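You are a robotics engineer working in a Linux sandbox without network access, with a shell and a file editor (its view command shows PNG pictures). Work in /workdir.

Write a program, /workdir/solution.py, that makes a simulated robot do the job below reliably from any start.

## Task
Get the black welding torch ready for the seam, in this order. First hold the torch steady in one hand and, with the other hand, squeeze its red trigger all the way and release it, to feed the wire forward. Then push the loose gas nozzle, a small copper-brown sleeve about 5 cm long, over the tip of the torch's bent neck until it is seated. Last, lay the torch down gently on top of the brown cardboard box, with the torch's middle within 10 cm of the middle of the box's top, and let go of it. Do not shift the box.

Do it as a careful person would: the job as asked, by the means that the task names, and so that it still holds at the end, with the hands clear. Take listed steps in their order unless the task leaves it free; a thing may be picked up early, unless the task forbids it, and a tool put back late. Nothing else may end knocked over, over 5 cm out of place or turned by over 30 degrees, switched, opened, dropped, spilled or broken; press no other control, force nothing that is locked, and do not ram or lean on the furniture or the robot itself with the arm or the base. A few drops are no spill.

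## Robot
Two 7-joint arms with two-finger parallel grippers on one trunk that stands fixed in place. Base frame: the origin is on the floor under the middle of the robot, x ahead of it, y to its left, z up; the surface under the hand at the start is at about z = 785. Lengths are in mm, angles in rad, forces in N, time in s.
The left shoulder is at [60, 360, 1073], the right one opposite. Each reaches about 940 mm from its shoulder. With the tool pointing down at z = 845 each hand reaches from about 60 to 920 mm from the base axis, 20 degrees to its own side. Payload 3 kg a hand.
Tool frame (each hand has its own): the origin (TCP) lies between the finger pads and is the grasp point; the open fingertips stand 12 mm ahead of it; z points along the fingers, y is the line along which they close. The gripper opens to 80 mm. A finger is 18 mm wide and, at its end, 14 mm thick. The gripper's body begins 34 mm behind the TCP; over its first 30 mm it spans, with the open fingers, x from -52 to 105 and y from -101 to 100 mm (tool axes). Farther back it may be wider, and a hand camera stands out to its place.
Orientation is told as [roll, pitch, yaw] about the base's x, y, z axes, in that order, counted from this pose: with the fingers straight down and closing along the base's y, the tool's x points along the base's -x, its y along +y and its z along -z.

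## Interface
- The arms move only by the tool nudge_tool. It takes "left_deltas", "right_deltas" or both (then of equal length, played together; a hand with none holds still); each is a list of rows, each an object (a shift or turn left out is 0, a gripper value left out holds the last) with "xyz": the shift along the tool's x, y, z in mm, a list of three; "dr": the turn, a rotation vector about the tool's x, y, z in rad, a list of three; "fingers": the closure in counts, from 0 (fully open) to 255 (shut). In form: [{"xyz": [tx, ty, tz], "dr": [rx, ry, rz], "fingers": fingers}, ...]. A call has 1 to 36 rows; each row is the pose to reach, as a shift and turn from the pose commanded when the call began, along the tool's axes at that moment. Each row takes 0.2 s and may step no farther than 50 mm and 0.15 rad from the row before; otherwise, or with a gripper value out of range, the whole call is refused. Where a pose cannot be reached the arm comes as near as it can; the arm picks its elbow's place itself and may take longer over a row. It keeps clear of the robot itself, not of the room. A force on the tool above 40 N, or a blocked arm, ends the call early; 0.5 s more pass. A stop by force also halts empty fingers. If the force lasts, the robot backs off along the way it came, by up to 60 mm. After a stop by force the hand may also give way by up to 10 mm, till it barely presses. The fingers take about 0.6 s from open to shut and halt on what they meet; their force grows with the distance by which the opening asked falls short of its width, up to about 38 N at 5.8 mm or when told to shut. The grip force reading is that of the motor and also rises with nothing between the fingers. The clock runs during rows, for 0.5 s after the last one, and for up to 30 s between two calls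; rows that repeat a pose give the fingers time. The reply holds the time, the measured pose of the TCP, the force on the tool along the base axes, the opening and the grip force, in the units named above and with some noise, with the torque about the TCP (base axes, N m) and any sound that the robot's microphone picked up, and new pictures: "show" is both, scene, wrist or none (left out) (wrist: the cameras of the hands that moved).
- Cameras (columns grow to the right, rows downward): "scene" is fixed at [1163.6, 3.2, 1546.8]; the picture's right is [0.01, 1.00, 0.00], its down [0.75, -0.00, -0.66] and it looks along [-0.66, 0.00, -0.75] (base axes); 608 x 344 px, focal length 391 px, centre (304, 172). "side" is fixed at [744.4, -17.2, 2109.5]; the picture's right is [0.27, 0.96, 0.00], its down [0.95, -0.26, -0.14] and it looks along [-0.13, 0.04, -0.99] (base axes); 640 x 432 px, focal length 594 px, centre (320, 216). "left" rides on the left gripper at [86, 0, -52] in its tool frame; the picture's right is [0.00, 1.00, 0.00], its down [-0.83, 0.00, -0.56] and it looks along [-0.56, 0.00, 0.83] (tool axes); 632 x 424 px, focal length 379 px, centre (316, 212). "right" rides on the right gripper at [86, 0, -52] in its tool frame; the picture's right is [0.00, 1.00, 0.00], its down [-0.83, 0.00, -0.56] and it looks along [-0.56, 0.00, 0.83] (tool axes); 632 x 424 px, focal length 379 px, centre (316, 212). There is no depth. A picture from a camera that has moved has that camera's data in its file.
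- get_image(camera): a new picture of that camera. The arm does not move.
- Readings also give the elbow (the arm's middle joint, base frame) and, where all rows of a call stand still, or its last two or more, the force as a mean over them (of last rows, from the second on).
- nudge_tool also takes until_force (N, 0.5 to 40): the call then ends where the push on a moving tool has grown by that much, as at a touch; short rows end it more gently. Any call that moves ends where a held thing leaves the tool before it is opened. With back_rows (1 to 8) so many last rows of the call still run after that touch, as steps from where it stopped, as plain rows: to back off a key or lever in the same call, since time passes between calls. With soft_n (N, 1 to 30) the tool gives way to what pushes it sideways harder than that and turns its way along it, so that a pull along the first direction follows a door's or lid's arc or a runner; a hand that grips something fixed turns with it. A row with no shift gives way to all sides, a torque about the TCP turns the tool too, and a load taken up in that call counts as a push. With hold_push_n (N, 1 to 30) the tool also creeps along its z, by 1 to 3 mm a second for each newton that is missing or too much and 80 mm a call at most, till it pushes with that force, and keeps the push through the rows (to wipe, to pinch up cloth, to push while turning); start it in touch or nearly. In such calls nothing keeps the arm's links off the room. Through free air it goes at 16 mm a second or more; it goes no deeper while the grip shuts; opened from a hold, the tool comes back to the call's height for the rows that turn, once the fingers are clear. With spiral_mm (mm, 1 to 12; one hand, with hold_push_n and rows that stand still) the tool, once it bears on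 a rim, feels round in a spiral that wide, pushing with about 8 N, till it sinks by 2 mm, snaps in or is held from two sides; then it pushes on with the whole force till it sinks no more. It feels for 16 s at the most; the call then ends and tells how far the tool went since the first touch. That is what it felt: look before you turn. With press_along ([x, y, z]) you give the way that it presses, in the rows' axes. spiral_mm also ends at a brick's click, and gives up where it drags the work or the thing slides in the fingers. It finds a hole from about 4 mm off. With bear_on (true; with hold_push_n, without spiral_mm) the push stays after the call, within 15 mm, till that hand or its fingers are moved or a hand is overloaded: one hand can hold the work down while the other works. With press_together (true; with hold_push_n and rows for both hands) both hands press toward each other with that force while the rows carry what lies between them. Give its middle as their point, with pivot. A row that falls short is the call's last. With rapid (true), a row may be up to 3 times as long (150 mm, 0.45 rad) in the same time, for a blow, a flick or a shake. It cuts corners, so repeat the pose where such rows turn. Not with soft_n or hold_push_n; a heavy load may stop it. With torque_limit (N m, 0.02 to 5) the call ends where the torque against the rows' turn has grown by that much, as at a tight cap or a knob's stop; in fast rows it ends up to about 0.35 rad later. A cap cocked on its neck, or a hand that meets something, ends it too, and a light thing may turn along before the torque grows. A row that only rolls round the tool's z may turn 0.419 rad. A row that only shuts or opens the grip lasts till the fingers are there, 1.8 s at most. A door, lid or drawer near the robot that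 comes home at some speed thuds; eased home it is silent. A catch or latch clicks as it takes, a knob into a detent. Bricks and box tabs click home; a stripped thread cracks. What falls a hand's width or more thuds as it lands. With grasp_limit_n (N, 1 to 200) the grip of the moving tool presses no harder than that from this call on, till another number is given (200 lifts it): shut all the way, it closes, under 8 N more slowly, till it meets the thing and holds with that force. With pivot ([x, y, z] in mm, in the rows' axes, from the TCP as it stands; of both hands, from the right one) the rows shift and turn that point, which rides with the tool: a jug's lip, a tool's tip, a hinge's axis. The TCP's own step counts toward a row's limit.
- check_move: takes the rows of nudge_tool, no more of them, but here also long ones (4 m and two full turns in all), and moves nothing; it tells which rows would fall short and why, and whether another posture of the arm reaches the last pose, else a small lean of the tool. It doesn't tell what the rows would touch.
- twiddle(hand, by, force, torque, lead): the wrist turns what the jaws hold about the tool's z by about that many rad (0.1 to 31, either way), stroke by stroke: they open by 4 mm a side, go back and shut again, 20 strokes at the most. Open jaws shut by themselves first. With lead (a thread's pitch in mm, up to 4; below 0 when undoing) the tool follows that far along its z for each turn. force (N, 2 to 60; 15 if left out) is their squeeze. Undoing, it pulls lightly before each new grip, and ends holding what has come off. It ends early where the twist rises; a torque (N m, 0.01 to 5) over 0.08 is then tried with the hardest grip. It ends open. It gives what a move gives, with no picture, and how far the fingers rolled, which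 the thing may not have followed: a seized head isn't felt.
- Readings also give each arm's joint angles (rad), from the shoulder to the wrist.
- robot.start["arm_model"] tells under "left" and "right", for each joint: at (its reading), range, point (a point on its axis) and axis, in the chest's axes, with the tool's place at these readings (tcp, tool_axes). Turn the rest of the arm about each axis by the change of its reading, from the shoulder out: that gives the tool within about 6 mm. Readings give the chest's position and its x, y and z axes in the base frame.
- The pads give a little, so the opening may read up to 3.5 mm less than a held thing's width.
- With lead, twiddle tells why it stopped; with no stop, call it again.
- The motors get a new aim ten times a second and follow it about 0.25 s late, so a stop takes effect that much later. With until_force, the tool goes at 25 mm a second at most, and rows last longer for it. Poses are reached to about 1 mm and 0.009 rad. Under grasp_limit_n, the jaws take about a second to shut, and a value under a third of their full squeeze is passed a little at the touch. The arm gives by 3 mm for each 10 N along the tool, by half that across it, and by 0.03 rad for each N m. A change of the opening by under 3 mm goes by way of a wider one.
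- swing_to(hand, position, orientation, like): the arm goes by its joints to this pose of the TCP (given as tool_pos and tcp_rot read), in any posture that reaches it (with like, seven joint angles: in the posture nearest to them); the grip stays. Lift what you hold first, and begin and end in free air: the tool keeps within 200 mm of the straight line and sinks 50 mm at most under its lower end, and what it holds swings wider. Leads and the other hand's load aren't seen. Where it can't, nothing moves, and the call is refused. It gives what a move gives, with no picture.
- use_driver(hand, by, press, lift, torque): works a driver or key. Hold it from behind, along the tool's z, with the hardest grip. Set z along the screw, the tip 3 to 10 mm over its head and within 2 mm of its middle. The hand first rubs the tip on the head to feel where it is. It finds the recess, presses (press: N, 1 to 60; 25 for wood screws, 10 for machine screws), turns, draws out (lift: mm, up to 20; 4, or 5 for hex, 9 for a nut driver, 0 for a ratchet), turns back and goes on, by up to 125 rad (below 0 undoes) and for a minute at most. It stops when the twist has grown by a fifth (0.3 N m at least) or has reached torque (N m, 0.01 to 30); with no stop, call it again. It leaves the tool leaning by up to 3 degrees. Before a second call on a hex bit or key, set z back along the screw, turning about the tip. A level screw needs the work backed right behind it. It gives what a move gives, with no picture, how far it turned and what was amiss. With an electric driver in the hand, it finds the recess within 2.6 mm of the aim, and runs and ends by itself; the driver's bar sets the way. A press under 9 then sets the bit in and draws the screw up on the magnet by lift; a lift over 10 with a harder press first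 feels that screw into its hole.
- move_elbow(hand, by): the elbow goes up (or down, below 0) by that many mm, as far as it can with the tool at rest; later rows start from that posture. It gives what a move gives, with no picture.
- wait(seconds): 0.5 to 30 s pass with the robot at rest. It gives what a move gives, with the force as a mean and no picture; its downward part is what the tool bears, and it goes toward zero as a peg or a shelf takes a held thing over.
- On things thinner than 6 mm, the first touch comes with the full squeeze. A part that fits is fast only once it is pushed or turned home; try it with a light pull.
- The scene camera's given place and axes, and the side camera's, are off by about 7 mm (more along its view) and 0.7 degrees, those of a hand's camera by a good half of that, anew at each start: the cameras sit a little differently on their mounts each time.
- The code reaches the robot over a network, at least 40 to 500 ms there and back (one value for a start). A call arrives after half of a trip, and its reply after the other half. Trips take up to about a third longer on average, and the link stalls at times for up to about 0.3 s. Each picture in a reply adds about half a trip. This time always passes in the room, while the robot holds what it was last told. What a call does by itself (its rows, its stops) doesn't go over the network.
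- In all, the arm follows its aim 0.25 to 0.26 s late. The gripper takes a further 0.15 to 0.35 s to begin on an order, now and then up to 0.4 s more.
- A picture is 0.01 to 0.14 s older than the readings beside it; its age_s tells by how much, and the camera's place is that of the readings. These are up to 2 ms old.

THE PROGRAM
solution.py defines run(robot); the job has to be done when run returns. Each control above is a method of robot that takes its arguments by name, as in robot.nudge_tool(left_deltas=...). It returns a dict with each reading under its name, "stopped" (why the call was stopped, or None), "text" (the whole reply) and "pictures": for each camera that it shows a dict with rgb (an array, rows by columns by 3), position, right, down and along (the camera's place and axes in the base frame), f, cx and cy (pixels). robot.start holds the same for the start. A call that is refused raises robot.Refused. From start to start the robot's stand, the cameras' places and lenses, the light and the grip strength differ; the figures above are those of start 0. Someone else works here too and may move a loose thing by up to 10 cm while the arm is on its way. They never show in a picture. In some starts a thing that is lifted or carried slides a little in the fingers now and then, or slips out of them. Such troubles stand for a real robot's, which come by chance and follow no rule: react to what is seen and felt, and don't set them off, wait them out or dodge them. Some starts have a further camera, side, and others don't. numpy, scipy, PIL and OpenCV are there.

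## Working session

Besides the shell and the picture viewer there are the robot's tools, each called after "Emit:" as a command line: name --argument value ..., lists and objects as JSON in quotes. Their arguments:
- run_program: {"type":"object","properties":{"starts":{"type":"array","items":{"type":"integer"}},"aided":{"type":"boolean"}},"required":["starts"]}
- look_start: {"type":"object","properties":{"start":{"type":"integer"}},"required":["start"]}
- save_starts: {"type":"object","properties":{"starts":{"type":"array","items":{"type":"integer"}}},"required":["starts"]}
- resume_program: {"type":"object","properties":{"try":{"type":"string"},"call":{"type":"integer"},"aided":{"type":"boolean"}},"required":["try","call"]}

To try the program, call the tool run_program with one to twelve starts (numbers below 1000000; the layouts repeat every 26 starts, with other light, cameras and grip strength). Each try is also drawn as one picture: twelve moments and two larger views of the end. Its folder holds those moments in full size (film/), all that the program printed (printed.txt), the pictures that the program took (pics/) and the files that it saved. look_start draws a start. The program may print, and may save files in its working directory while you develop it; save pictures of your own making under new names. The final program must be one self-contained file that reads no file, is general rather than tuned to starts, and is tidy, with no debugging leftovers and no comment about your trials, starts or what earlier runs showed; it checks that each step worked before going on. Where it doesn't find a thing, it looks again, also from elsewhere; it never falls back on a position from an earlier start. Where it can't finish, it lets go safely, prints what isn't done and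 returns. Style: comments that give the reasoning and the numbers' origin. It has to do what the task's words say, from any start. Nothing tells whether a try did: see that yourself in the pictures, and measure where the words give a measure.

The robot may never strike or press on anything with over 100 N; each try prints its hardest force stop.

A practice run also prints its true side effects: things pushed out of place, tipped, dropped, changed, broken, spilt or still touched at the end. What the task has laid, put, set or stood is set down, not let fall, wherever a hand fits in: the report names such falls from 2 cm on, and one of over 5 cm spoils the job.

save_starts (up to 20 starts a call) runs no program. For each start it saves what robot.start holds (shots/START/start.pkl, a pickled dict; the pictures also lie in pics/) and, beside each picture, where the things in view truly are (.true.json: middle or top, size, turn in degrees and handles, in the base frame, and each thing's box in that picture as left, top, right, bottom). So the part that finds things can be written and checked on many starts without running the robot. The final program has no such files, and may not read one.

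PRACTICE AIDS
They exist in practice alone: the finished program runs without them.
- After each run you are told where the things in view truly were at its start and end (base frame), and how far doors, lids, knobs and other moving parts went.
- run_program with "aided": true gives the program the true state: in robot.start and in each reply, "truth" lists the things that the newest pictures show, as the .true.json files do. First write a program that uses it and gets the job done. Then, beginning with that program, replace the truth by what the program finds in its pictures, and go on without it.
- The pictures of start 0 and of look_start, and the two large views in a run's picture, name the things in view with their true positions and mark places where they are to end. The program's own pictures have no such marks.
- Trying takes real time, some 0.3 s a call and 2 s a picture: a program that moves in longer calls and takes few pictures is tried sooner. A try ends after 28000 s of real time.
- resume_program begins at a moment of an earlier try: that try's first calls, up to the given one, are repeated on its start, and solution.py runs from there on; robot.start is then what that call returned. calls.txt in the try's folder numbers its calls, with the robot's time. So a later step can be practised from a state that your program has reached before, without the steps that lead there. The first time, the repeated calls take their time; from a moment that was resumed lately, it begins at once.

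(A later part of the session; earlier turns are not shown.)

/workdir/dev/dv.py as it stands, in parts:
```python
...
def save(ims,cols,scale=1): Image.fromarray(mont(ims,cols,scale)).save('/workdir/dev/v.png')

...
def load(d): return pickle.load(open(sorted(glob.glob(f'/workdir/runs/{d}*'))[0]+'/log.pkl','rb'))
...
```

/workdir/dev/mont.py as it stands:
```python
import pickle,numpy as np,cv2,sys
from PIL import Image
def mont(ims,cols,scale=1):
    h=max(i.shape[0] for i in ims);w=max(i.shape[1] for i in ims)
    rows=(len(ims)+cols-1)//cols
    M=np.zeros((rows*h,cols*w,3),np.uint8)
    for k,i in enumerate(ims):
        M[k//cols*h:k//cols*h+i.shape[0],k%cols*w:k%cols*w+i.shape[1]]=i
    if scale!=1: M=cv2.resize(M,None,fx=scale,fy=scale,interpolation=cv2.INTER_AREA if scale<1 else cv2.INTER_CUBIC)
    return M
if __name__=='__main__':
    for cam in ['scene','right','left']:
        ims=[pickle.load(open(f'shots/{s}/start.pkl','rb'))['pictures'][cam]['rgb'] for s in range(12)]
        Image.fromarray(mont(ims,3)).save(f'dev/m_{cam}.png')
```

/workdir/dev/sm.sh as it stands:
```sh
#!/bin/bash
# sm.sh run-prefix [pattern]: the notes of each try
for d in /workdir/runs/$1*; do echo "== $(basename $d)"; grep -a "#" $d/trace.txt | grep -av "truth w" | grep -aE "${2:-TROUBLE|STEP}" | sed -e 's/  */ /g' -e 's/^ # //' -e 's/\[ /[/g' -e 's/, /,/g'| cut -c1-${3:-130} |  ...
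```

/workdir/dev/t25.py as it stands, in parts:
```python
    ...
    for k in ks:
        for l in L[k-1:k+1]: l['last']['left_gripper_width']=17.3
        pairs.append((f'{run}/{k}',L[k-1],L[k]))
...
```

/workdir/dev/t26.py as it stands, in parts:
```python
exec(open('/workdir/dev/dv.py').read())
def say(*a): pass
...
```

Emit:
run_program --starts '[11,12,13,14,15,16,17,18,19,20,21,22]' --aided true

```text
start 11: the program ran to its end; ended at 656 s after 263 calls; force stops 0; side effects: none; picture: runs/037_start11/film.png
truly, at the start (base frame, mm): welding torch middle [531.0, -124.0, 804.0], turned -90.0 degrees; torch trigger middle [552.0, -134.0, 803.0], turned to -0.0 degrees (shut 0.0, open 8.0); wire carton middle [790.0, -60.0, 820.0], turned -90.0 degrees; gas nozzle middle [600.0, 170.0, 811.0], turned -90.0 degrees; butt joint plate middle [764.0, 190.0, 787.0], turned -90.0 degrees; fillet base plate middle [770.0, -250.0, 787.0], turned -90.0 degrees; angle bracket middle [787.0, -250.0, 804.0], turned -90.0 degrees; butt joint plate middle [816.0, 190.0, 787.0], turned -90.0 degrees; box section offcut middle [830.0, 392.0, 812.0], turned 0.0 degrees
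truly, at the end (base frame, mm): welding torch middle [736.0, -38.0, 865.0], turned -133.0 degrees; torch trigger middle [743.0, -59.0, 867.0], turned to -0.0 degrees (shut 0.0, open 8.0); wire carton middle [790.0, -60.0, 820.0], turned -90.0 degrees; torch cable middle [505.0, -640.0, 778.0]; box section offcut middle [830.0, 392.0, 812.0], turned 0.0 degrees; angle bracket middle [787.0, -250.0, 804.0], turned -90.0 degrees; fillet base plate middle [770.0, -250.0, 787.0], turned -90.0 degrees; gas nozzle middle [728.0, 130.0, 859.0], turned 52.0 degrees; butt joint plate middle [764.0, 190.0, 787.0], turned -90.0 degrees; butt joint plate middle [816.0, 190.0, 787.0], turned -90.0 degrees
truly, parts that move: torch trigger turns from 0 (shut) to 8 (open) degrees: -0 at the start, -0 to 8 on the way, -0 at the end; near clamp handle turns from 0 (shut) to 60 (open) degrees: -0 at the start, -0 to -0 on the way, -0 at the end
Trying again: induced slip
The wire is fed, the nozzle is seated and the torch lies on the box.

start 12: the program ran to its end; ended at 694 s after 302 calls; force stops 0; side effects: none; picture: runs/037_start12/film.png
truly, at the start (base frame, mm): welding torch middle [532.0, -74.0, 804.0], turned -90.0 degrees; torch trigger middle [552.0, -84.0, 803.0], turned to -0.0 degrees (shut 0.0, open 8.0); wire carton middle [790.0, -10.0, 820.0], turned -90.0 degrees; gas nozzle middle [600.0, 220.0, 811.0], turned -90.0 degrees; angle bracket middle [787.0, -200.0, 804.0], turned -90.0 degrees; fillet base plate middle [770.0, -200.0, 787.0], turned -90.0 degrees; butt joint plate middle [764.0, 240.0, 787.0], turned -90.0 degrees; butt joint plate middle [816.0, 240.0, 787.0], turned -90.0 degrees; box section offcut middle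 [830.0, 442.0, 812.0], turned 0.0 degrees; near frame rail middle [945.0, -158.0, 869.0], turned -90.0 degrees; square tube middle [964.0, 411.0, 865.0], turned 0.0 degrees
truly, at the end (base frame, mm): welding torch middle [736.0, 10.0, 865.0], turned -133.0 degrees; torch trigger middle [743.0, -10.0, 867.0], turned to -0.0 degrees (shut 0.0, open 8.0); wire carton middle [790.0, -10.0, 820.0], turned -90.0 degrees; torch cable middle [505.0, -590.0, 777.0]; gas nozzle middle [727.0, 179.0, 859.0], turned 45.0 degrees; box section offcut middle [830.0, 442.0, 812.0], turned 0.0 degrees; butt joint plate middle [764.0, 240.0, 787.0], turned -90.0 degrees; angle bracket middle [787.0, -200.0, 804.0], turned -90.0 degrees; fillet base plate middle [770.0, -200.0, 787.0], turned -90.0 degrees; butt joint plate middle [816.0, 240.0, 787.0], turned -90.0 degrees
truly, parts that move: torch trigger turns from 0 (shut) to 8 (open) degrees: -0 at the start, -0 to 8 on the way, -0 at the end; near clamp arm turns from 0 (shut) to 85 (open) degrees: 1.3 at the start, 1.3 to 1.3 on the way, 1.3 at the end; near clamp handle turns from 0 (shut) to 60 (open) degrees: -0 at the start, -0 to -0 on the way, -0 at the end
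Trying again: induced slip
Trying again: the nozzle is not to be seen in the fingers
The wire is fed, the nozzle is seated and the torch lies on the box.

start 13: the program ran to its end; ended at 877 s after 333 calls; force stops 0; side effects: none; picture: runs/037_start13/film.png
truly, at the start (base frame, mm): welding torch middle [582.0, -124.0, 804.0], turned -90.0 degrees; torch trigger middle [602.0, -134.0, 803.0], turned to -0.0 degrees (shut 0.0, open 8.0); wire carton middle [840.0, -60.0, 820.0], turned -90.0 degrees; gas nozzle middle [650.0, 170.0, 811.0], turned -90.0 degrees; butt joint plate middle [814.0, 190.0, 787.0], turned -90.0 degrees; butt joint plate middle [866.0, 190.0, 787.0], turned -90.0 degrees; fillet base plate middle [820.0, -250.0, 787.0], turned -90.0 degrees; angle bracket middle [837.0, -250.0, 804.0], turned -90.0 degrees; box section offcut middle [880.0, 392.0, 812.0], turned 0.0 degrees
truly, at the end (base frame, mm): welding torch middle [786.0, -44.0, 865.0], turned -134.0 degrees; torch trigger middle [794.0, -65.0, 867.0], turned to -0.0 degrees (shut 0.0, open 8.0); wire carton middle [840.0, -60.0, 820.0], turned -90.0 degrees; torch cable middle [554.0, -641.0, 776.0]; fillet base plate middle [820.0, -250.0, 787.0], turned -90.0 degrees; box section offcut middle [880.0, 392.0, 812.0], turned 0.0 degrees; angle bracket middle [837.0, -250.0, 804.0], turned -90.0 degrees; gas nozzle middle [781.0, 123.0, 860.0], turned 43.0 degrees; butt joint plate middle [814.0, 190.0, 787.0], turned -90.0 degrees
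truly, parts that move: torch trigger turns from 0 (shut) to 8 (open) degrees: -0 at the start, -0 to 8 on the way, -0 at the end; near clamp arm turns from 0 (shut) to 85 (open) degrees: 1.3 at the start, 1.3 to 1.3 on the way, 1.3 at the end; near clamp handle turns from 0 (shut) to 60 (open) degrees: -0 at the start, -0 to -0 on the way, -0 at the end
Trying again: induced slip
Trying again: stopped in row 1 (left hand): the held thing left the tool; the commanded pose is now the measured one
Trying again: stopped in row 14 (left hand): the held thing left the tool; the commanded pose is now the measured one
Trying again: stopped in row 6 (left hand): the held thing left the tool; the commanded pose is now the measured one
The wire is fed, the nozzle is seated and the torch lies on the box.

start 14: the program ran to its end; ended at 547 s after 232 calls; force stops 0; side effects: none; picture: runs/037_start14/film.png
truly, at the start (base frame, mm): welding torch middle [532.0, -174.0, 804.0], turned -90.0 degrees; torch trigger middle [552.0, -184.0, 803.0], turned to -0.0 degrees (shut 0.0, open 8.0); wire carton middle [790.0, -110.0, 820.0], turned -90.0 degrees; gas nozzle middle [600.0, 120.0, 811.0], turned -90.0 degrees; angle bracket middle [787.0, -300.0, 804.0], turned -90.0 degrees; fillet base plate middle [770.0, -300.0, 787.0], turned -90.0 degrees; butt joint plate middle [764.0, 140.0, 787.0], turned -90.0 degrees; butt joint plate middle [816.0, 140.0, 787.0], turned -90.0 degrees; near frame rail middle [946.0, -258.0, 869.0], turned -90.0 degrees
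truly, at the end (base frame, mm): welding torch middle [735.0, -89.0, 865.0], turned -135.0 degrees; torch trigger middle [741.0, -110.0, 867.0], turned to -0.0 degrees (shut 0.0, open 8.0); wire carton middle [790.0, -110.0, 820.0], turned -90.0 degrees; angle bracket middle [787.0, -300.0, 804.0], turned -90.0 degrees; fillet base plate middle [770.0, -300.0, 787.0], turned -90.0 degrees; box section offcut middle [830.0, 342.0, 812.0], turned 0.0 degrees; torch cable middle [503.0, -690.0, 776.0]; gas nozzle middle [732.0, 78.0, 860.0], turned 45.0 degrees; butt joint plate middle [764.0, 140.0, 787.0], turned -90.0 degrees
truly, parts that move: torch trigger turns from 0 (shut) to 8 (open) degrees: -0 at the start, -0 to 8 on the way, -0 at the end; near clamp handle turns from 0 (shut) to 60 (open) degrees: -0 at the start, -0 to -0 on the way, -0 at the end
Trying again: induced slip
The wire is fed, the nozzle is seated and the torch lies on the box.

start 15: the program ran to its end; ended at 520 s after 229 calls; force stops 0; side effects: none; picture: runs/037_start15/film.png
truly, at the start (base frame, mm): welding torch middle [532.0, -124.0, 804.0], turned -90.0 degrees; torch trigger middle [552.0, -134.0, 803.0], turned to -0.0 degrees (shut 0.0, open 8.0); wire carton middle [790.0, -60.0, 820.0], turned -90.0 degrees; gas nozzle middle [600.0, 170.0, 811.0], turned -90.0 degrees; butt joint plate middle [764.0, 190.0, 787.0], turned -90.0 degrees; butt joint plate middle [816.0, 190.0, 787.0], turned -90.0 degrees; angle bracket middle [787.0, -250.0, 804.0], turned -90.0 degrees; fillet base plate middle [770.0, -250.0, 787.0], turned -90.0 degrees; box section offcut middle [830.0, 392.0, 812.0], turned 0.0 degrees
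truly, at the end (base frame, mm): welding torch middle [737.0, -33.0, 865.0], turned -136.0 degrees; torch trigger middle [743.0, -54.0, 867.0], turned to -0.0 degrees (shut 0.0, open 8.0); wire carton middle [790.0, -60.0, 820.0], turned -90.0 degrees; torch cable middle [502.0, -639.0, 777.0]; box section offcut middle [830.0, 392.0, 812.0], turned 0.0 degrees; angle bracket middle [787.0, -250.0, 804.0], turned -90.0 degrees; fillet base plate middle [770.0, -250.0, 787.0], turned -90.0 degrees; gas nozzle middle [736.0, 135.0, 859.0], turned 52.0 degrees; butt joint plate middle [764.0, 190.0, 787.0], turned -90.0 degrees; butt joint plate middle [816.0, 190.0, 787.0], turned -90.0 degrees
truly, parts that move: torch trigger turns from 0 (shut) to 8 (open) degrees: -0 at the start, -0 to 8 on the way, -0 at the end; near clamp handle turns from 0 (shut) to 60 (open) degrees: -0 at the start, -0 to -0 on the way, -0 at the end
Trying again: the nozzle has tilted too far in the fingers
The wire is fed, the nozzle is seated and the torch lies on the box.

start 16: the program ran to its end; ended at 1246 s after 489 calls; force stops 0; side effects: none; picture: runs/037_start16/film.png
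truly, at the start (base frame, mm): welding torch middle [532.0, -74.0, 804.0], turned -90.0 degrees; torch trigger middle [552.0, -84.0, 803.0], turned to -0.0 degrees (shut 0.0, open 8.0); wire carton middle [790.0, -10.0, 820.0], turned -90.0 degrees; angle bracket middle [787.0, -200.0, 804.0], turned -90.0 degrees; fillet base plate middle [770.0, -200.0, 787.0], turned -90.0 degrees; gas nozzle middle [600.0, 220.0, 811.0], turned -90.0 degrees; near frame rail middle [945.0, -158.0, 869.0], turned -90.0 degrees; butt joint plate middle [764.0, 240.0, 787.0], turned -90.0 degrees; near clamp arm middle [969.0, -431.0, 900.0], turned to 1.3 degrees (shut 0.0, open 85.0); near clamp handle middle [1001.0, -431.0, 950.0], turned to -0.0 degrees (shut 0.0, open 60.0); butt joint plate middle [816.0, 240.0, 787.0], turned -90.0 degrees
truly, at the end (base frame, mm): welding torch middle [737.0, 13.0, 865.0], turned -136.0 degrees; torch trigger middle [743.0, -8.0, 867.0], turned to -0.0 degrees (shut 0.0, open 8.0); wire carton middle [790.0, -10.0, 820.0], turned -90.0 degrees; torch cable middle [502.0, -589.0, 776.0]; gas nozzle middle [737.0, 180.0, 859.0], turned -170.0 degrees; box section offcut middle [830.0, 442.0, 812.0], turned 0.0 degrees; butt joint plate middle [764.0, 240.0, 787.0], turned -90.0 degrees; angle bracket middle [787.0, -200.0, 804.0], turned -90.0 degrees; fillet base plate middle [770.0, -200.0, 787.0], turned -90.0 degrees; butt joint plate middle [816.0, 240.0, 787.0], turned -90.0 degrees
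truly, parts that move: torch trigger turns from 0 (shut) to 8 (open) degrees: -0 at the start, -0 to 8 on the way, -0 at the end; near clamp arm turns from 0 (shut) to 85 (open) degrees: 1.3 at the start, 1.3 to 1.3 on the way, 1.3 at the end; near clamp handle turns from 0 (shut) to 60 (open) degrees: -0 at the start, -0 to -0 on the way, -0 at the end
Trying again: the left hand met something on its way down
Trying again: stopped in row 1 (left hand): the held thing left the tool; the commanded pose is now the measured one
Trying again: stopped in row 1 (left hand): the held thing left the tool; the commanded pose is now the measured one
Trying again: stopped in row 11 (left hand): the held thing left the tool; the commanded pose is now the measured one
Trying again: stopped in row 14 (left hand): the held thing left the tool; the commanded pose is now the measured one
Trying again: stopped in row 9 (left hand): the held thing left the tool; the commanded pose is now the measured one
Trying again: stopped in row 1 (left hand): the held thing left the tool; the commanded pose is now the measured one
Trying again: stopped in row 12 (left hand): the held thing left the tool; the commanded pose is now the measured one
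Trying again: stopped in row 11 (left hand): the held thing left the tool; the commanded pose is now the measured one
The wire is fed, the nozzle is seated and the torch lies on the box.

start 17: the program ran to its end; ended at 547 s after 231 calls; force stops 0; side effects: none; picture: runs/037_start17/film.png
truly, at the start (base frame, mm): welding torch middle [581.0, -124.0, 804.0], turned -90.0 degrees; torch trigger middle [602.0, -134.0, 803.0], turned to -0.0 degrees (shut 0.0, open 8.0); wire carton middle [840.0, -60.0, 820.0], turned -90.0 degrees; gas nozzle middle [650.0, 170.0, 811.0], turned -90.0 degrees; angle bracket middle [837.0, -250.0, 804.0], turned -90.0 degrees; fillet base plate middle [820.0, -250.0, 787.0], turned -90.0 degrees; butt joint plate middle [814.0, 190.0, 787.0], turned -90.0 degrees; butt joint plate middle [866.0, 190.0, 787.0], turned -90.0 degrees
truly, at the end (base frame, mm): welding torch middle [783.0, -37.0, 865.0], turned -134.0 degrees; torch trigger middle [790.0, -58.0, 867.0], turned to -0.0 degrees (shut 0.0, open 8.0); wire carton middle [840.0, -60.0, 820.0], turned -90.0 degrees; torch cable middle [554.0, -639.0, 777.0]; gas nozzle middle [777.0, 130.0, 860.0], turned 40.0 degrees; box section offcut middle [880.0, 392.0, 812.0], turned 0.0 degrees; fillet base plate middle [820.0, -250.0, 787.0], turned -90.0 degrees; angle bracket middle [837.0, -250.0, 804.0], turned -90.0 degrees; butt joint plate middle [814.0, 190.0, 787.0], turned -90.0 degrees
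truly, parts that move: torch trigger turns from 0 (shut) to 8 (open) degrees: -0 at the start, -0 to 8 on the way, -0 at the end
Trying again: the nozzle has tilted too far in the fingers
The wire is fed, the nozzle is seated and the torch lies on the box.

start 18: the program ran to its end; ended at 1052 s after 448 calls; force stops 0; side effects: none; picture: runs/037_start18/film.png
truly, at the start (base frame, mm): welding torch middle [532.0, -174.0, 804.0], turned -90.0 degrees; torch trigger middle [552.0, -184.0, 803.0], turned to -0.0 degrees (shut 0.0, open 8.0); wire carton middle [790.0, -110.0, 820.0], turned -90.0 degrees; gas nozzle middle [600.0, 120.0, 811.0], turned -90.0 degrees; butt joint plate middle [764.0, 140.0, 787.0], turned -90.0 degrees; butt joint plate middle [816.0, 140.0, 787.0], turned -90.0 degrees; box section offcut middle [830.0, 342.0, 812.0], turned 0.0 degrees; square tube middle [964.0, 312.0, 865.0], turned 0.0 degrees; square tube middle [967.0, 333.0, 865.0], turned 0.0 degrees; fillet base plate middle [770.0, -300.0, 787.0], turned -90.0 degrees; angle bracket middle [787.0, -300.0, 804.0], turned -90.0 degrees; square tube middle [970.0, 354.0, 865.0], turned 0.0 degrees
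truly, at the end (base frame, mm): welding torch middle [735.0, -88.0, 865.0], turned -135.0 degrees; torch trigger middle [742.0, -109.0, 867.0], turned to -0.0 degrees (shut 0.0, open 8.0); wire carton middle [790.0, -110.0, 820.0], turned -90.0 degrees; angle bracket middle [787.0, -300.0, 804.0], turned -90.0 degrees; fillet base plate middle [770.0, -300.0, 787.0], turned -90.0 degrees; box section offcut middle [830.0, 342.0, 812.0], turned 0.0 degrees; torch cable middle [503.0, -689.0, 776.0]; gas nozzle middle [731.0, 80.0, 859.0], turned 54.0 degrees; butt joint plate middle [764.0, 140.0, 787.0], turned -90.0 degrees
truly, parts that move: torch trigger turns from 0 (shut) to 8 (open) degrees: -0 at the start, -0 to 8 on the way, -0 at the end; near clamp handle turns from 0 (shut) to 60 (open) degrees: -0 at the start, -0 to -0 on the way, -0 at the end
Trying again: the nozzle does not hold on the tip
Trying again: stopped in row 6 (left hand): the held thing left the tool; the commanded pose is now the measured one
Trying again: stopped in row 5 (left hand): the held thing left the tool; the commanded pose is now the measured one
Trying again: the wire has been pushed back
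The wire is fed, the nozzle is seated and the torch lies on the box.

start 19: the program ran to its end; ended at 643 s after 274 calls; force stops 0; side effects: none; picture: runs/037_start19/film.png
truly, at the start (base frame, mm): welding torch middle [531.0, -124.0, 804.0], turned -90.0 degrees; torch trigger middle [552.0, -134.0, 803.0], turned to -0.0 degrees (shut 0.0, open 8.0); wire carton middle [790.0, -60.0, 820.0], turned -90.0 degrees; gas nozzle middle [600.0, 170.0, 811.0], turned -90.0 degrees; angle bracket middle [787.0, -250.0, 804.0], turned -90.0 degrees; fillet base plate middle [770.0, -250.0, 787.0], turned -90.0 degrees; butt joint plate middle [764.0, 190.0, 787.0], turned -90.0 degrees; butt joint plate middle [816.0, 190.0, 787.0], turned -90.0 degrees; box section offcut middle [830.0, 392.0, 812.0], turned 0.0 degrees; near frame rail middle [945.0, -208.0, 869.0], turned -90.0 degrees; square tube middle [964.0, 361.0, 865.0], turned 0.0 degrees; square tube middle [967.0, 383.0, 865.0], turned 0.0 degrees; square tube middle [970.0, 404.0, 865.0], turned 0.0 degrees
truly, at the end (base frame, mm): welding torch middle [732.0, -41.0, 865.0], turned -133.0 degrees; torch trigger middle [740.0, -62.0, 867.0], turned to -0.0 degrees (shut 0.0, open 8.0); wire carton middle [790.0, -60.0, 820.0], turned -90.0 degrees; torch cable middle [505.0, -641.0, 777.0]; box section offcut middle [830.0, 392.0, 812.0], turned 0.0 degrees; angle bracket middle [787.0, -250.0, 804.0], turned -90.0 degrees; fillet base plate middle [770.0, -250.0, 787.0], turned -90.0 degrees; gas nozzle middle [723.0, 126.0, 860.0], turned 47.0 degrees; butt joint plate middle [764.0, 190.0, 787.0], turned -90.0 degrees; butt joint plate middle [816.0, 190.0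, 787.0], turned -90.0 degrees
truly, parts that move: torch trigger turns from 0 (shut) to 8 (open) degrees: -0 at the start, -0 to 8 on the way, -0 at the end
Trying again: the wire has been pushed back
The wire is fed, the nozzle is seated and the torch lies on the box.

start 20: the program ran to its end; ended at 529 s after 236 calls; force stops 0; side effects: none; picture: runs/037_start20/film.png
truly, at the start (base frame, mm): welding torch middle [532.0, -74.0, 804.0], turned -90.0 degrees; torch trigger middle [552.0, -84.0, 803.0], turned to -0.0 degrees (shut 0.0, open 8.0); wire carton middle [790.0, -10.0, 820.0], turned -90.0 degrees; gas nozzle middle [600.0, 220.0, 811.0], turned -90.0 degrees; butt joint plate middle [764.0, 240.0, 787.0], turned -90.0 degrees; butt joint plate middle [816.0, 240.0, 787.0], turned -90.0 degrees; box section offcut middle [830.0, 442.0, 812.0], turned 0.0 degrees; angle bracket middle [787.0, -200.0, 804.0], turned -90.0 degrees; fillet base plate middle [770.0, -200.0, 787.0], turned -90.0 degrees; square tube middle [964.0, 412.0, 865.0], turned 0.0 degrees; square tube middle [967.0, 433.0, 865.0], turned 0.0 degrees; square tube middle [970.0, 454.0, 865.0], turned 0.0 degrees
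truly, at the end (base frame, mm): welding torch middle [734.0, 14.0, 865.0], turned -134.0 degrees; torch trigger middle [741.0, -7.0, 867.0], turned to -0.0 degrees (shut 0.0, open 8.0); wire carton middle [790.0, -10.0, 820.0], turned -90.0 degrees; torch cable middle [504.0, -589.0, 777.0]; gas nozzle middle [728.0, 181.0, 859.0], turned 44.0 degrees; box section offcut middle [830.0, 442.0, 812.0], turned 0.0 degrees; butt joint plate middle [764.0, 240.0, 787.0], turned -90.0 degrees; angle bracket middle [787.0, -200.0, 804.0], turned -90.0 degrees; fillet base plate middle [770.0, -200.0, 787.0], turned -90.0 degrees; butt joint plate middle [816.0, 240.0, 787.0], turned -90.0 degrees
truly, parts that move: torch trigger turns from 0 (shut) to 8 (open) degrees: -0 at the start, -0 to 8 on the way, -0 at the end
Trying again: induced slip
The wire is fed, the nozzle is seated and the torch lies on the box.

start 21: the program ran to its end; ended at 655 s after 293 calls; force stops 0; side effects: none; picture: runs/037_start21/film.png
truly, at the start (base frame, mm): welding torch middle [581.0, -124.0, 804.0], turned -90.0 degrees; torch trigger middle [602.0, -134.0, 803.0], turned to -0.0 degrees (shut 0.0, open 8.0); wire carton middle [840.0, -60.0, 820.0], turned -90.0 degrees; gas nozzle middle [650.0, 170.0, 811.0], turned -90.0 degrees; butt joint plate middle [814.0, 190.0, 787.0], turned -90.0 degrees; butt joint plate middle [866.0, 190.0, 787.0], turned -90.0 degrees; angle bracket middle [837.0, -250.0, 804.0], turned -90.0 degrees; fillet base plate middle [820.0, -250.0, 787.0], turned -90.0 degrees; box section offcut middle [880.0, 392.0, 812.0], turned 0.0 degrees; square tube middle [1014.0, 361.0, 865.0], turned 0.0 degrees
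truly, at the end (base frame, mm): welding torch middle [785.0, -35.0, 865.0], turned -135.0 degrees; torch trigger middle [792.0, -56.0, 867.0], turned to -0.0 degrees (shut 0.0, open 8.0); wire carton middle [840.0, -60.0, 820.0], turned -90.0 degrees; torch cable middle [552.0, -639.0, 776.0]; gas nozzle middle [783.0, 133.0, 859.0], turned 47.0 degrees; fillet base plate middle [820.0, -250.0, 787.0], turned -90.0 degrees; angle bracket middle [837.0, -250.0, 804.0], turned -90.0 degrees; box section offcut middle [880.0, 392.0, 812.0], turned 0.0 degrees; butt joint plate middle [814.0, 190.0, 787.0], turned -90.0 degrees
truly, parts that move: torch trigger turns from 0 (shut) to 8 (open) degrees: -0 at the start, -0 to 8 on the way, -0 at the end; near clamp arm turns from 0 (shut) to 85 (open) degrees: 1.3 at the start, 1.3 to 1.3 on the way, 1.3 at the end; near clamp handle turns from 0 (shut) to 60 (open) degrees: -0 at the start, -0 to -0 on the way, -0 at the end
Trying again: induced slip
Trying again: the nozzle is not to be seen in the fingers
The wire is fed, the nozzle is seated and the torch lies on the box.

start 22: the program ran to its end; ended at 655 s after 232 calls; force stops 0; side effects: none; picture: runs/037_start22/film.png
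truly, at the start (base frame, mm): welding torch middle [531.0, -174.0, 804.0], turned -90.0 degrees; torch trigger middle [551.0, -184.0, 803.0], turned to -0.0 degrees (shut 0.0, open 8.0); wire carton middle [790.0, -110.0, 820.0], turned -90.0 degrees; gas nozzle middle [600.0, 120.0, 811.0], turned -90.0 degrees; angle bracket middle [787.0, -300.0, 804.0], turned -90.0 degrees; fillet base plate middle [770.0, -300.0, 787.0], turned -90.0 degrees; butt joint plate middle [764.0, 140.0, 787.0], turned -90.0 degrees; butt joint plate middle [816.0, 140.0, 787.0], turned -90.0 degrees; box section offcut middle [830.0, 342.0, 812.0], turned 0.0 degrees
truly, at the end (base frame, mm): welding torch middle [741.0, -91.0, 865.0], turned -134.0 degrees; torch trigger middle [748.0, -112.0, 867.0], turned to -0.0 degrees (shut 0.0, open 8.0); wire carton middle [797.0, -112.0, 820.0], turned -92.0 degrees; angle bracket middle [787.0, -300.0, 804.0], turned -90.0 degrees; fillet base plate middle [770.0, -300.0, 787.0], turned -90.0 degrees; box section offcut middle [830.0, 342.0, 812.0], turned 0.0 degrees; torch cable middle [506.0, -690.0, 777.0]; gas nozzle middle [735.0, 76.0, 860.0], turned 69.0 degrees; butt joint plate middle [764.0, 140.0, 787.0], turned -90.0 degrees
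truly, parts that move: torch trigger turns from 0 (shut) to 8 (open) degrees: -0 at the start, -0 to 8 on the way, -0 at the end; near clamp arm turns from 0 (shut) to 85 (open) degrees: 1.3 at the start, 1.3 to 1.3 on the way, 1.3 at the end
Trying again: induced slip
The wire is fed, the nozzle is seated and the torch lies on the box.
```

```bash
cd /workdir && dev/sm.sh 037 'TROUBLE|FAULT|wire [0-9]|silhouette|wide fit|entered|push|free nozzle' 100
```

```text
== 037_start11
FAULT carry1;TROUBLE induced slip;silhouette 0.17 2.88;wide fit [-0.02 -0.12 0.54] [0. 0.2 0. ];wire 0.26;entered 66.43 None;push 24 17.7 25.16 ;push 9 14.37 40.49 ;push 12 17.53 38.01 ;push 15 18.05 35.28 ;push 18 17.76 32.96 snap;
== 037_start12
silhouette 0.17 2.56;wide fit [-9.47 0.28 9.96] [-0.1 -13.5 0. ];silhouette 0.17 2.73;wide fit [-2.53 0.07 1.7 ] [0.1 -4. 0. ];wire 0.39;FAULT wait;TROUBLE induced slip;silhouette 0.17 2.93;wide fit [-1.51 -0.04 0.54] [-0. -1.3 -0. ];silhouette 0.17 1.27;silhouette 0.45 1.5;TROUBLE the nozzle is not to be seen in the fingers;silhouette 0.17 2.75;wide fit [1.13 0.31 -2.19] [-0.1 2.7 -0. ];wire 0.24;entered 67.49 None;push 24 16.39 22.65 ;push 9 19.33 44.0 ;push 12 21.28 41.9 ;push 15 17.94 37.13 ;push 18 17.82 34.17 ;push 21 17.91 30.49 snap;
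== 037_start13
silhouette 0.17 2.63;wide fit [-1.06 -0.22 -0.79] [0.1 -3.5 0. ];wire 0.38;FAULT hang;TROUBLE induced slip;TROUBLE stopped in row 1 (left hand): the held thing left the tool; the commanded pose is now the me;TROUBLE stopped in row 14 (left hand): the held thing left the tool; the commanded pose is now the m;TROUBLE stopped in row 6 (left hand): the held thing left the tool; the commanded pose is now the me;silhouette 0.17 2.84;wide fit [0.71 0.06 0.26] [-0. 2.5 -0. ];silhouette 0.17 2.8;wide fit [0.09 -0.27 -0.03] [0.1 -0.7 0. ];wire 0.25;entered 67.08 None;push 24 17.37 24.15 snap;
== 037_start14
silhouette 0.17 2.86;wide fit [0.88 0.01 -1.14] [-0.1 -3.6 0. ];wire 0.38;entered 66.63 None;FAULT stuck;push -2 16.65 50.97 ;TROUBLE induced slip;push 9 23.18 45.87 ;push 12 17.86 40.71 ;push 15 17.71 37.31 ;push 18 18.41 34.47 snap;
== 037_start15
FAULT tiltlow;silhouette 0.17 2.75;wide fit [-15.55 0.27 -5.78] [-0.1 -18.7 0. ];wire 0.92;TROUBLE the nozzle has tilted too far in the fingers;silhouette 0.17 2.86;wide fit [-0.58 0.2 -0.92] [-0.1 -2.2 -0. ];wire 0.36;entered 65.38 None;push 24 22.13 29.23 snap;
== 037_start16
FAULT tilthigh;TROUBLE the left hand met something on its way down;free nozzle [599.99 219.86 810.87] [0. 0. -3.8] 40.33 26.01;TROUBLE stopped in row 1 (left hand): the held thing left the tool; the commanded pose is now the me;TROUBLE stopped in row 1 (left hand): the held thing left the tool; the commanded pose is now the me;TROUBLE stopped in row 11 (left hand): the held thing left the tool; the commanded pose is now the m;TROUBLE stopped in row 14 (left hand): the held thing left the tool; the commanded pose is now the m;TROUBLE stopped in row 9 (left hand): the held thing left the tool; the commanded pose is now the me;silhouette 0.17 2.7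;wide fit [-5.92 -0.21 -0.88] [0.1 -2. 0. ];wire 0.33;entered 91.24 stopped in row 9 (left hand): the force on the tool changed by as much as was asked; t;TROUBLE stopped in row 1 (left hand): the held thing left the tool; the commanded pose is now the me;TROUBLE stopped in row 12 (left hand): the held thing left the tool; the commanded pose is now the m;TROUBLE stopped in row 11 (left hand): the held thing left the tool; the commanded pose is now the m;silhouette 0.17 2.76;wide fit [0.64 0.33 -0.4 ] [-0. 1.8 -0. ];silhouette 0.17 2.9;wide fit [0.6 0.06 0.26] [0.1 0.9 0. ];wire 0.28;entered 66.43 None;push 24 22.45 28.76 snap;
== 037_start17
FAULT tiltsome;silhouette 0.17 2.64;wide fit [-6.62 0.24 -2.2 ] [-0.1 -11.7 -0. ];wire 0.4;TROUBLE the nozzle has tilted too far in the fingers;silhouette 0.17 2.84;wide fit [-0.96 0. -0.54] [0.1 -1.8 0. ];wire 0.39;entered 67.83 None;push 24 22.67 27.17 snap;
== 037_start18
silhouette 0.17 2.77;wide fit [-1.98 0.19 -0. ] [-0. -3.4 0. ];wire 0.62;FAULT miss;entered 65.02 None;push 24 22.68 29.02 ;TROUBLE the nozzle does not hold on the tip;TROUBLE stopped in row 6 (left hand): the held thing left the tool; the commanded pose is now the me;TROUBLE stopped in row 5 (left hand): the held thing left the tool; the commanded pose is now the me;silhouette 0.17 2.85;wide fit [-3.39 -0.07 0.05] [-0. 0.5 0. ];wire 0.03;TROUBLE the wire has been pushed back;silhouette 0.17 2.95;wide fit [-1.83 0.15 0.11] [-0.1 2. 0. ];wire 0.34;entered 66.47 None;push 24 25.59 27.9 snap;
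== 037_start19
silhouette 0.17 2.69;wide fit [-1.61 0.29 -0.76] [-0.1 -3.4 -0. ];wire 0.38;FAULT poke;silhouette 0.17 2.59;wide fit [-2.21 0. 0.66] [0. -2.1 0. ];wire 0.04;TROUBLE the wire has been pushed back;silhouette 0.17 2.62;wide fit [-0.82 0.52 -1.61] [-0.3 -6.4 0. ];wire 0.39;entered 66.58 None;push 24 25.09 28.69 snap;
== 037_start20
FAULT carry3;TROUBLE induced slip;silhouette 0.17 2.74;wide fit [0.89 0.08 0.34] [-0. 0.9 0. ];silhouette 0.17 2.72;wide fit [0.22 0.17 -0.08] [0. -1.1 0. ];wire 0.33;entered 66.53 None;push 24 15.13 22.48 ;push 9 16.7 41.68 ;push 12 18.38 39.49 ;push 15 18.95 35.46 ;push 18 18.19 33.24 ;push 21 18.62 30.35 ;push 24 20.82 27.71 snap;
== 037_start21
FAULT carry2;TROUBLE induced slip;silhouette 0.17 0.61;silhouette 0.45 0.68;TROUBLE the nozzle is not to be seen in the fingers;silhouette 0.17 2.84;wide fit [0.85 0.34 0.28] [-0.1 -0.4 -0. ];silhouette 0.17 2.89;wide fit [0.89 -0.12 0.3 ] [0.1 1.8 0. ];wire 0.33;FAULT miss;entered 67.14 None;push 24 0.73 38.88 ;silhouette 0.17 2.47;wide fit [-6.62 -0.06 -6.47] [0.1 -22.1 -0. ];silhouette 0.17 2.68;wide fit [-2.37 0.05 -0.33] [-0. -8.7 0. ];wire 0.27;entered 66.49 None;push 24 19.27 27.59 ;push 9 8.24 38.88 ;push 12 10.56 37.11 ;push 15 13.5 35.15 ;push 18 16.61 32.93 ;push 21 17.55 30.97 snap;
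== 037_start22
FAULT bycarton;TROUBLE induced slip;free nozzle [661.41 -53.66 801.3 ] [0. 20. 176.2] 9.04 66;silhouette 0.17 2.85;wide fit [0.81 -0.16 0.47] [0.1 2.8 0. ];wire 0.8;entered 65.78 None;push 24 23.85 28.45 snap;
```

```bash
cd /workdir && grep -a -B4 "TROUBLE" runs/037_start16/trace.txt | cut -c1-215 | sed -e 's/  */ /g' | head -70
```

```text
 97 258.1 l take_nozzle<take n2 [559.2 195.8 855.4] [ 0 -53 30] F [0.9, 0.2, -0.7] T [-0.02, -0.02, 0.02] w 59.7 0.2 pic 
 # nozzle check [ 0.13 0.07 -0.04] 0.75 [1.77, 1.038, -1.108, 2.539, 0.342, -0.11, 1.187]
 98 260.8 l feel_down<take n5 [584.2 211. 833. ] [ 0 -53 30] F [0.0, 0.5, 0.8] T [0.0, 0.03, 0.01] w 36.1 0.1 
 99 262.3 l feel_down<take n7 [587.9 211.6 831.1] [ 0 -52 30] F [-0.1, -0.2, 0.7] T [0.0, 0.02, 0.02] w 36.1 0.0 stopped in row 3 (left hand): the force on the tool changed by as much as was asked; the c
 # TROUBLE the left hand met something on its way down
--
140 359.6 l grip<take n2 [587.7 279.8 818.9] [ 0 -30 30] F [0.1, -0.3, -0.6] T [0.01, -0.02, -0.05] w 17.4 28.1 
141 361.2 l carry<carry n4 [587.9 279.6 833.8] [ 0 -30 30] F [0.3, 0.1, 0.0] T [0.01, 0.02, -0.02] w 17.4 27.9 
142 363.8 l carry<carry n9 [587.5 279.7 835.7] [ 0 0 30] F [-0.1, 0.4, -1.0] T [-0.04, 0.01, 0.02] w 0.0 21.6 
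143 364.8 l carry<carry n18 [587.6 279.6 835.8] [ 0 0 30] F [0.3, 0.8, 0.8] T [0.02, 0.0, -0.01] w 0.0 21.7 stopped in row 1 (left hand): the held thing left the tool; the commanded pose is now the meas
 # TROUBLE stopped in row 1 (left hand): the held thing left the tool; the commanded pose is now the measured one
--
166 425.5 l feel_down<take n7 [535.8 254. 800.8] [ 0 33 -157] F [-0.4, -1.3, -0.3] T [0.01, 0.02, -0.02] w 35.9 0.1 
167 427.1 l grip<take n2 [535.8 253.9 800.7] [ 0 33 -157] F [0.5, 1.2, -0.8] T [0.0, 0.03, -0.03] w 17.1 27.5 
168 429.1 l carry<carry n6 [535. 253.9 834.9] [ 0 33 -157] F [0.4, 0.2, 0.2] T [-0.03, -0.02, 0.01] w 0.0 22.2 
169 430.1 l carry<carry n19 [534.9 253.9 834.7] [ 0 33 -157] F [0.4, 1.6, 0.1] T [0.02, 0.01, -0.01] w 0.0 21.7 stopped in row 1 (left hand): the held thing left the tool; the commanded pose is now t
 # TROUBLE stopped in row 1 (left hand): the held thing left the tool; the commanded pose is now the measured one
--
198 510.4 l grip<take n2 [499.9 303.1 802.2] [ 0 33 -143] F [0.5, 0.6, 0.5] T [-0.03, 0.03, -0.03] w 17.5 27.8 
199 512.4 l carry<carry n6 [501. 301.3 833.4] [ 0 33 -143] F [-0.2, 0.4, -0.8] T [-0.04, 0.01, 0.01] w 17.5 28.0 
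200 518.5 l carry<carry n26 [520.5 268.8 833.4] [ 0 32 -36] F [0.6, 0.4, 0.0] T [0.01, 0.01, 0.01] w 17.5 28.3 
201 521.5 l carry<carry n26 [529. 256.5 833.7] [ 1 31 5] F [-0.9, 0.6, -0.5] T [-0.02, 0.01, 0.0] w 0.0 22.1 stopped in row 11 (left hand): the held thing left the tool; the commanded pose is now the m
 # TROUBLE stopped in row 11 (left hand): the held thing left the tool; the commanded pose is now the measured one
--
224 581.3 l grip<take n2 [549.5 251.1 800.5] [ 0 33 -16] F [0.8, -0.3, -0.6] T [-0.04, 0.01, -0.03] w 17.1 28.2 
225 583.4 l carry<carry n6 [549.4 251.3 834.2] [ 0 33 -16] F [0.9, 0.0, -0.2] T [0.03, 0.01, -0.02] w 17.1 28.1 
226 588.6 l carry<carry n22 [542.1 235.4 834.2] [ 0 30 71] F [0.3, -0.3, 0.4] T [0.04, 0.03, 0.01] w 17.1 28.3 
227 592.0 l carry<carry n16 [543.3 235.3 834.1] [ 0 30 120] F [-0.2, -0.4, 0.1] T [-0.02, 0.01, 0.0] w 0.0 21.7 stopped in row 14 (left hand): the held thing left the tool; the commanded pose is now th
 # TROUBLE stopped in row 14 (left hand): the held thing left the tool; the commanded pose is now the measured one
--
254 660.4 l carry<carry n8 [541.8 235.3 833.5] [ 0 31 71] F [0.2, -0.3, -0.2] T [-0.01, 0.03, 0.0] w 17.2 28.0 
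255 664.5 l carry<carry n16 [541.9 235.7 834.8] [ 0 30 131] F [-0.4, 0.0, -0.7] T [0.02, -0.04, -0.03] w 17.2 27.7 
 # waiting [0.099, 0.3, 0.223, 2.412, 1.662, 0.197, 0.97]
256 666.9 r take_torch<fit_nozzle n15 [ 560.4 -192.3 977.1] [-6 1 40] F [0.8, 1.7, 0.4] T [-0.15, 0.01, -0.01] w 79.4 0.1 stopped in row 9 (left hand): the held thing left the tool; the commanded pose is now the
 # TROUBLE stopped in row 9 (left hand): the held thing left the tool; the commanded pose is now the measured one
--
304 786.1 l slide_on<fit_nozzle n18 [537.9 174.3 840.1] [ 0 32 130] F [0.3, 0.6, -1.0] T [0.04, 0.03, -0.04] w 17.1 27.9 stopped in row 9 (left hand): the force on the tool changed by as much as was asked; the
 # entered 91.24 stopped in row 9 (left hand): the force on the tool changed by as much as was asked; the commanded pose now lies on the row's line, as far along as the tool got
305 789.1 l slide_on<fit_nozzle n11 [507.4 206.9 841.4] [ 0 33 131] F [-0.3, 0.7, 0.7] T [-0.01, 0.02, 0.0] w 0.0 21.9 
306 790.1 r measure_tip<mtip n2 [611.8 15.6 824.7] [-14 -4 81] F [-0.1, -0.4, -3.1] T [0.03, 0.0, 0.07] w 13.1 27.9 stopped in row 1 (left hand): the held thing left the tool; the commanded pose is now th
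 # TROUBLE stopped in row 1 (left hand): the held thing left the tool; the commanded pose is now the measured one
--
344 890.8 l feel_down<take n7 [485.6 226.2 801. ] [ 0 33 133] F [-0.6, -0.3, 0.6] T [0.0, 0.0, -0.03] w 36.3 0.1 
345 892.6 l grip<take n2 [486.1 226.1 801. ] [ 0 33 133] F [0.2, 0.0, 0.0] T [-0.01, 0.01, 0.03] w 17.2 27.6 
346 894.7 l carry<carry n6 [485.9 225.6 833.5] [ 0 33 133] F [-0.3, -0.2, -0.4] T [0.02, 0.01, 0.01] w 17.2 27.8 
347 897.8 l carry<carry n16 [525.6 232. 835.1] [ 0 31 90] F [0.0, 0.0, -0.3] T [-0.08, 0.02, -0.01] w 0.0 21.9 stopped in row 12 (left hand): the held thing left the tool; the commanded pose is now the 
 # TROUBLE stopped in row 12 (left hand): the held thing left the tool; the commanded pose is now the measured one
--
374 969.9 l feel_down<take n7 [495.9 252.7 800.2] [ 0 33 109] F [-1.5, 0.4, 1.6] T [-0.03, 0.05, 0.01] w 36.2 0.3 
375 971.5 l grip<take n2 [495.8 252.8 800.5] [ 0 33 109] F [0.4, -0.5, 0.9] T [-0.02, 0.04, 0.02] w 17.6 28.1 
376 973.5 l carry<carry n6 [494.9 253.5 834. ] [ 0 33 109] F [-0.2, 0.1, -0.9] T [0.01, 0.0, 0.0] w 17.6 27.9 
377 976.9 l carry<carry n11 [543.6 233.4 834.2] [ 0 31 72] F [1.2, -1.0, 0.5] T [-0.01, -0.01, 0.0] w 0.0 21.7 stopped in row 11 (left hand): the held thing left the tool; the commanded pose is now the m
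 # TROUBLE stopped in row 11 (left hand): the held thing left the tool; the commanded pose is now the measured one
```

```bash
cd /workdir && grep -a -B3 "TROUBLE" runs/037_start13/trace.txt | cut -c1-200 | sed -e 's/  */ /g' | head -30; echo; grep -an "carton\|FAULT\|free nozzle" runs/037_start22/trace.txt | grep -a '#' | cut -c1-150
```

```text
121 320.5 l mtip<slide_on n15 [570.9 106.3 824.3] [ 0 61 131] F [-0.6, 0.1, 0.5] T [-0.02, 0.01, -0.01] w 17.6 24.4 
122 322.3 l drop<mtip n2 [571. 106.3 824.4] [ 0 61 132] F [0.5, 0.4, 0.0] T [-0.01, 0.03, 0.01] w 42.5 0.1 
123 324.1 l drop<mtip n5 [571. 106.2 824.4] [ 0 61 132] F [0.2, 0.3, 0.1] T [0.0, -0.03, -0.01] w 42.5 0.1 
 # TROUBLE induced slip
--
158 425.3 l carry<carry n16 [564.3 181.4 833.3] [ 0 28 133] F [-0.3, 0.1, 0.3] T [0.02, -0.02, 0.0] w 0.0 19.7 
 # waiting [0.213, 0.377, 0.22, 2.313, 1.529, 0.126, 1.211]
159 426.3 r take_torch<fit_nozzle n15 [ 542.5 -399. 1048.3] [0 0 0] F [0.6, 0.8, 0.1] T [-0.03, 0.01, 0.0] w 79.7 0.0 stopped in row 1 (left hand): the held thing left the tool; the commanded pose 
 # TROUBLE stopped in row 1 (left hand): the held thing left the tool; the commanded pose is now the measured one
--
188 510.8 l grip<take n2 [550.2 198.3 800.8] [ 0 33 133] F [0.8, -0.1, 0.7] T [0.05, -0.02, -0.02] w 16.7 24.7 
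189 512.9 l carry<carry n6 [550.2 199.8 835.3] [ 0 33 133] F [-0.4, 0.5, -0.4] T [0.02, 0.02, 0.02] w 16.7 25.3 
190 516.6 l carry<carry n16 [561.5 182.6 833.2] [ 0 31 82] F [-0.6, -0.2, -0.2] T [-0.05, 0.03, -0.04] w 0.0 19.4 stopped in row 14 (left hand): the held thing left the tool; the commanded
 # TROUBLE stopped in row 14 (left hand): the held thing left the tool; the commanded pose is now the measured one
--
218 592.4 l feel_down<take n7 [557.4 187.5 802.4] [ 0 33 102] F [-0.1, 0.1, 0.6] T [-0.02, -0.01, 0.0] w 36.7 0.0 
219 594.1 l grip<take n2 [557.4 187.5 802.4] [ 0 33 102] F [0.1, -0.5, 0.8] T [0.0, 0.03, 0.01] w 17.4 24.9 
220 596.5 l carry<carry n6 [557.8 186.3 834.3] [ 0 33 102] F [-0.2, 0.7, 0.2] T [0.03, 0.0, 0.0] w 0.0 19.5 stopped in row 6 (left hand): the held thing left the tool; the commanded pos
 # TROUBLE stopped in row 6 (left hand): the held thing left the tool; the commanded pose is now the measured one

1:  # faults ['bycarton']
30:  # seek carton [ 789.94 -110.33  854.36] [-0.1  0.1 -0. ] 0.97
64:  # seek carton [ 790.36 -110.43  854.06] [-0.  0. -0.] 0.97
116:  # seek carton [ 790.24 -110.48  854.02] [-0.1  0.  -0. ] 0.98
141:  # FAULT bycarton
158:  # seek carton [ 797.35 -112.13  854.09] [-0.  -0.1 -1.7] 0.97
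177:  # free nozzle [661.41 -53.66 801.3 ] [  0.   20.  176.2] 9.04 66
256:  # seek carton [ 797.12 -112.25  854.33] [ 0.  -0.1 -1.7] 0.99
268:  # STEP lay_on_carton
285:  # carton again [ 0.34  0.45 -0.5 ] 0.92
298:  # seek carton [ 797.19 -112.2   854.13] [-0.1 -0.1 -1.6] 0.91
304:  # middle on the carton [-57.59  16.17  14.78]
```

```bash
cd /workdir && sed -n 138,150p runs/037_start22/trace.txt | cut -c1-170 | sed -e 's/  */ /g'; for d in runs/0[23]*; do f=$d/trace.txt; [ -f $f ] || continue; g=$(grep -ac " l grip<take " $f); s=$(grep -ac "TROUBLE.*(left hand): the held thing left" $f);  r=$(grep -ac "TROUBLE.*(right hand): the held thing left" $f); t=$(grep -ac " r grip<take " $f); [ $((s+r)) -gt 0 ] && echo "$(basename $d) nozzle grasps $g slips $s | torch grasps $t slips $r"; done; ls runs/0[23]*/trace.txt | wc -l
```

```text
102 290.4 l carry<carry n4 [600.8 119. 834. ] [ 0 -30 0] F [-0.2, 0.3, -0.8] T [0.0, -0.02, 0.01] w 17.4 39.0 
103 293.1 l carry<carry n9 [600.7 120.1 834.7] [0 0 0] F [-0.1, -0.8, -1.1] T [-0.01, 0.0, -0.01] w 17.4 39.3 
104 298.8 l carry<carry n23 [524.8 130. 834.3] [ 0 57 74] F [0.5, 0.2, -0.5] T [0.0, 0.02, -0.01] w 17.4 39.2 
 # FAULT bycarton
105 301.5 l carry<carry n8 [525.1 131.6 885.1] [ 0 57 74] F [0.0, -0.3, -0.8] T [0.02, 0.0, 0.02] w 17.4 38.9 
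106 306.1 l carry<carry n18 [662.4 -51.4 884.1] [ 0 40 100] F [-0.3, -0.1, -0.2] T [0.01, 0.04, 0.0] w 17.4 39.1 
107 309.0 l carry<approach_tip n4 [661.2 -51.2 845.1] [ 0 40 100] F [-0.2, 0.4, -0.7] T [-0.01, -0.01, -0.04] w 17.4 38.9 stopped in row 3 (left hand): the force 
108 310.9 l drop<carry n2 [659.7 -51.8 845.7] [ 0 40 100] F [-6.0, -0.4, 2.2] T [0.08, -0.13, 0.14] w 41.8 0.0 
109 312.9 l drop<carry n5 [659.7 -51.8 845.7] [ 0 40 100] F [-5.0, -1.1, 2.1] T [0.08, -0.12, 0.14] w 41.8 0.1 
110 315.0 l drop<carry n1 [661. -50.9 845.4] [ 0 40 100] F [-1.0, -0.2, -0.5] T [-0.01, 0.02, -0.04] w 0.0 30.4 
 # TROUBLE induced slip
111 316.6 l grip<release n2 [661. -51. 845.4] [ 0 40 100] F [0.8, -0.2, 0.0] T [0.01, -0.03, 0.0] w 16.0 0.1 
112 318.8 l release<let_go n6 [658.5 -32.2 868.2] [ 0 40 100] F [-0.2, -0.3, -0.3] T [-0.02, -0.03, -0.01] w 16.0 0.0 
020_start202 nozzle grasps 1 slips 1 | torch grasps 2 slips 0
020_start203 nozzle grasps 2 slips 1 | torch grasps 3 slips 0
022_start0 nozzle grasps 4 slips 3 | torch grasps 7 slips 0
022_start203 nozzle grasps 3 slips 2 | torch grasps 3 slips 0
027_start12 nozzle grasps 5 slips 2 | torch grasps 6 slips 0
027_start9 nozzle grasps 3 slips 1 | torch grasps 7 slips 0
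028_start16 nozzle grasps 4 slips 2 | torch grasps 5 slips 0
028_start9 nozzle grasps 5 slips 3 | torch grasps 7 slips 0
034_start410 nozzle grasps 4 slips 1 | torch grasps 3 slips 0
035_start9 nozzle grasps 7 slips 5 | torch grasps 5 slips 0
037_start13 nozzle grasps 5 slips 3 | torch grasps 5 slips 0
037_start16 nozzle grasps 10 slips 8 | torch grasps 5 slips 0
037_start18 nozzle grasps 5 slips 2 | torch grasps 8 slips 0
71
```

```bash
cd /workdir && cat > dev/t27.py <<'E'
exec(open('/workdir/dev/dv.py').read())
ims=[]
for name in ('037_start12','037_start21'):
    L=load(name)
    ks=[i for i,l in enumerate(L) if 'measure_tip' in l['tag']][1::2]
    for k in ks[:5]:
        im=L[k]['pic']['rgb'][60:400,170:470].copy()
        cv2.putText(im,name[4:]+' '+L[k]['tag'][:4]+' w%.1f'%L[k]['last']['left_gripper_width'],(5,16),0,.5,(255,255,0),1,cv2.LINE_AA); ims.append(im)
save(ims,5)
E
python3 dev/t27.py
```

```text
(no output)
```

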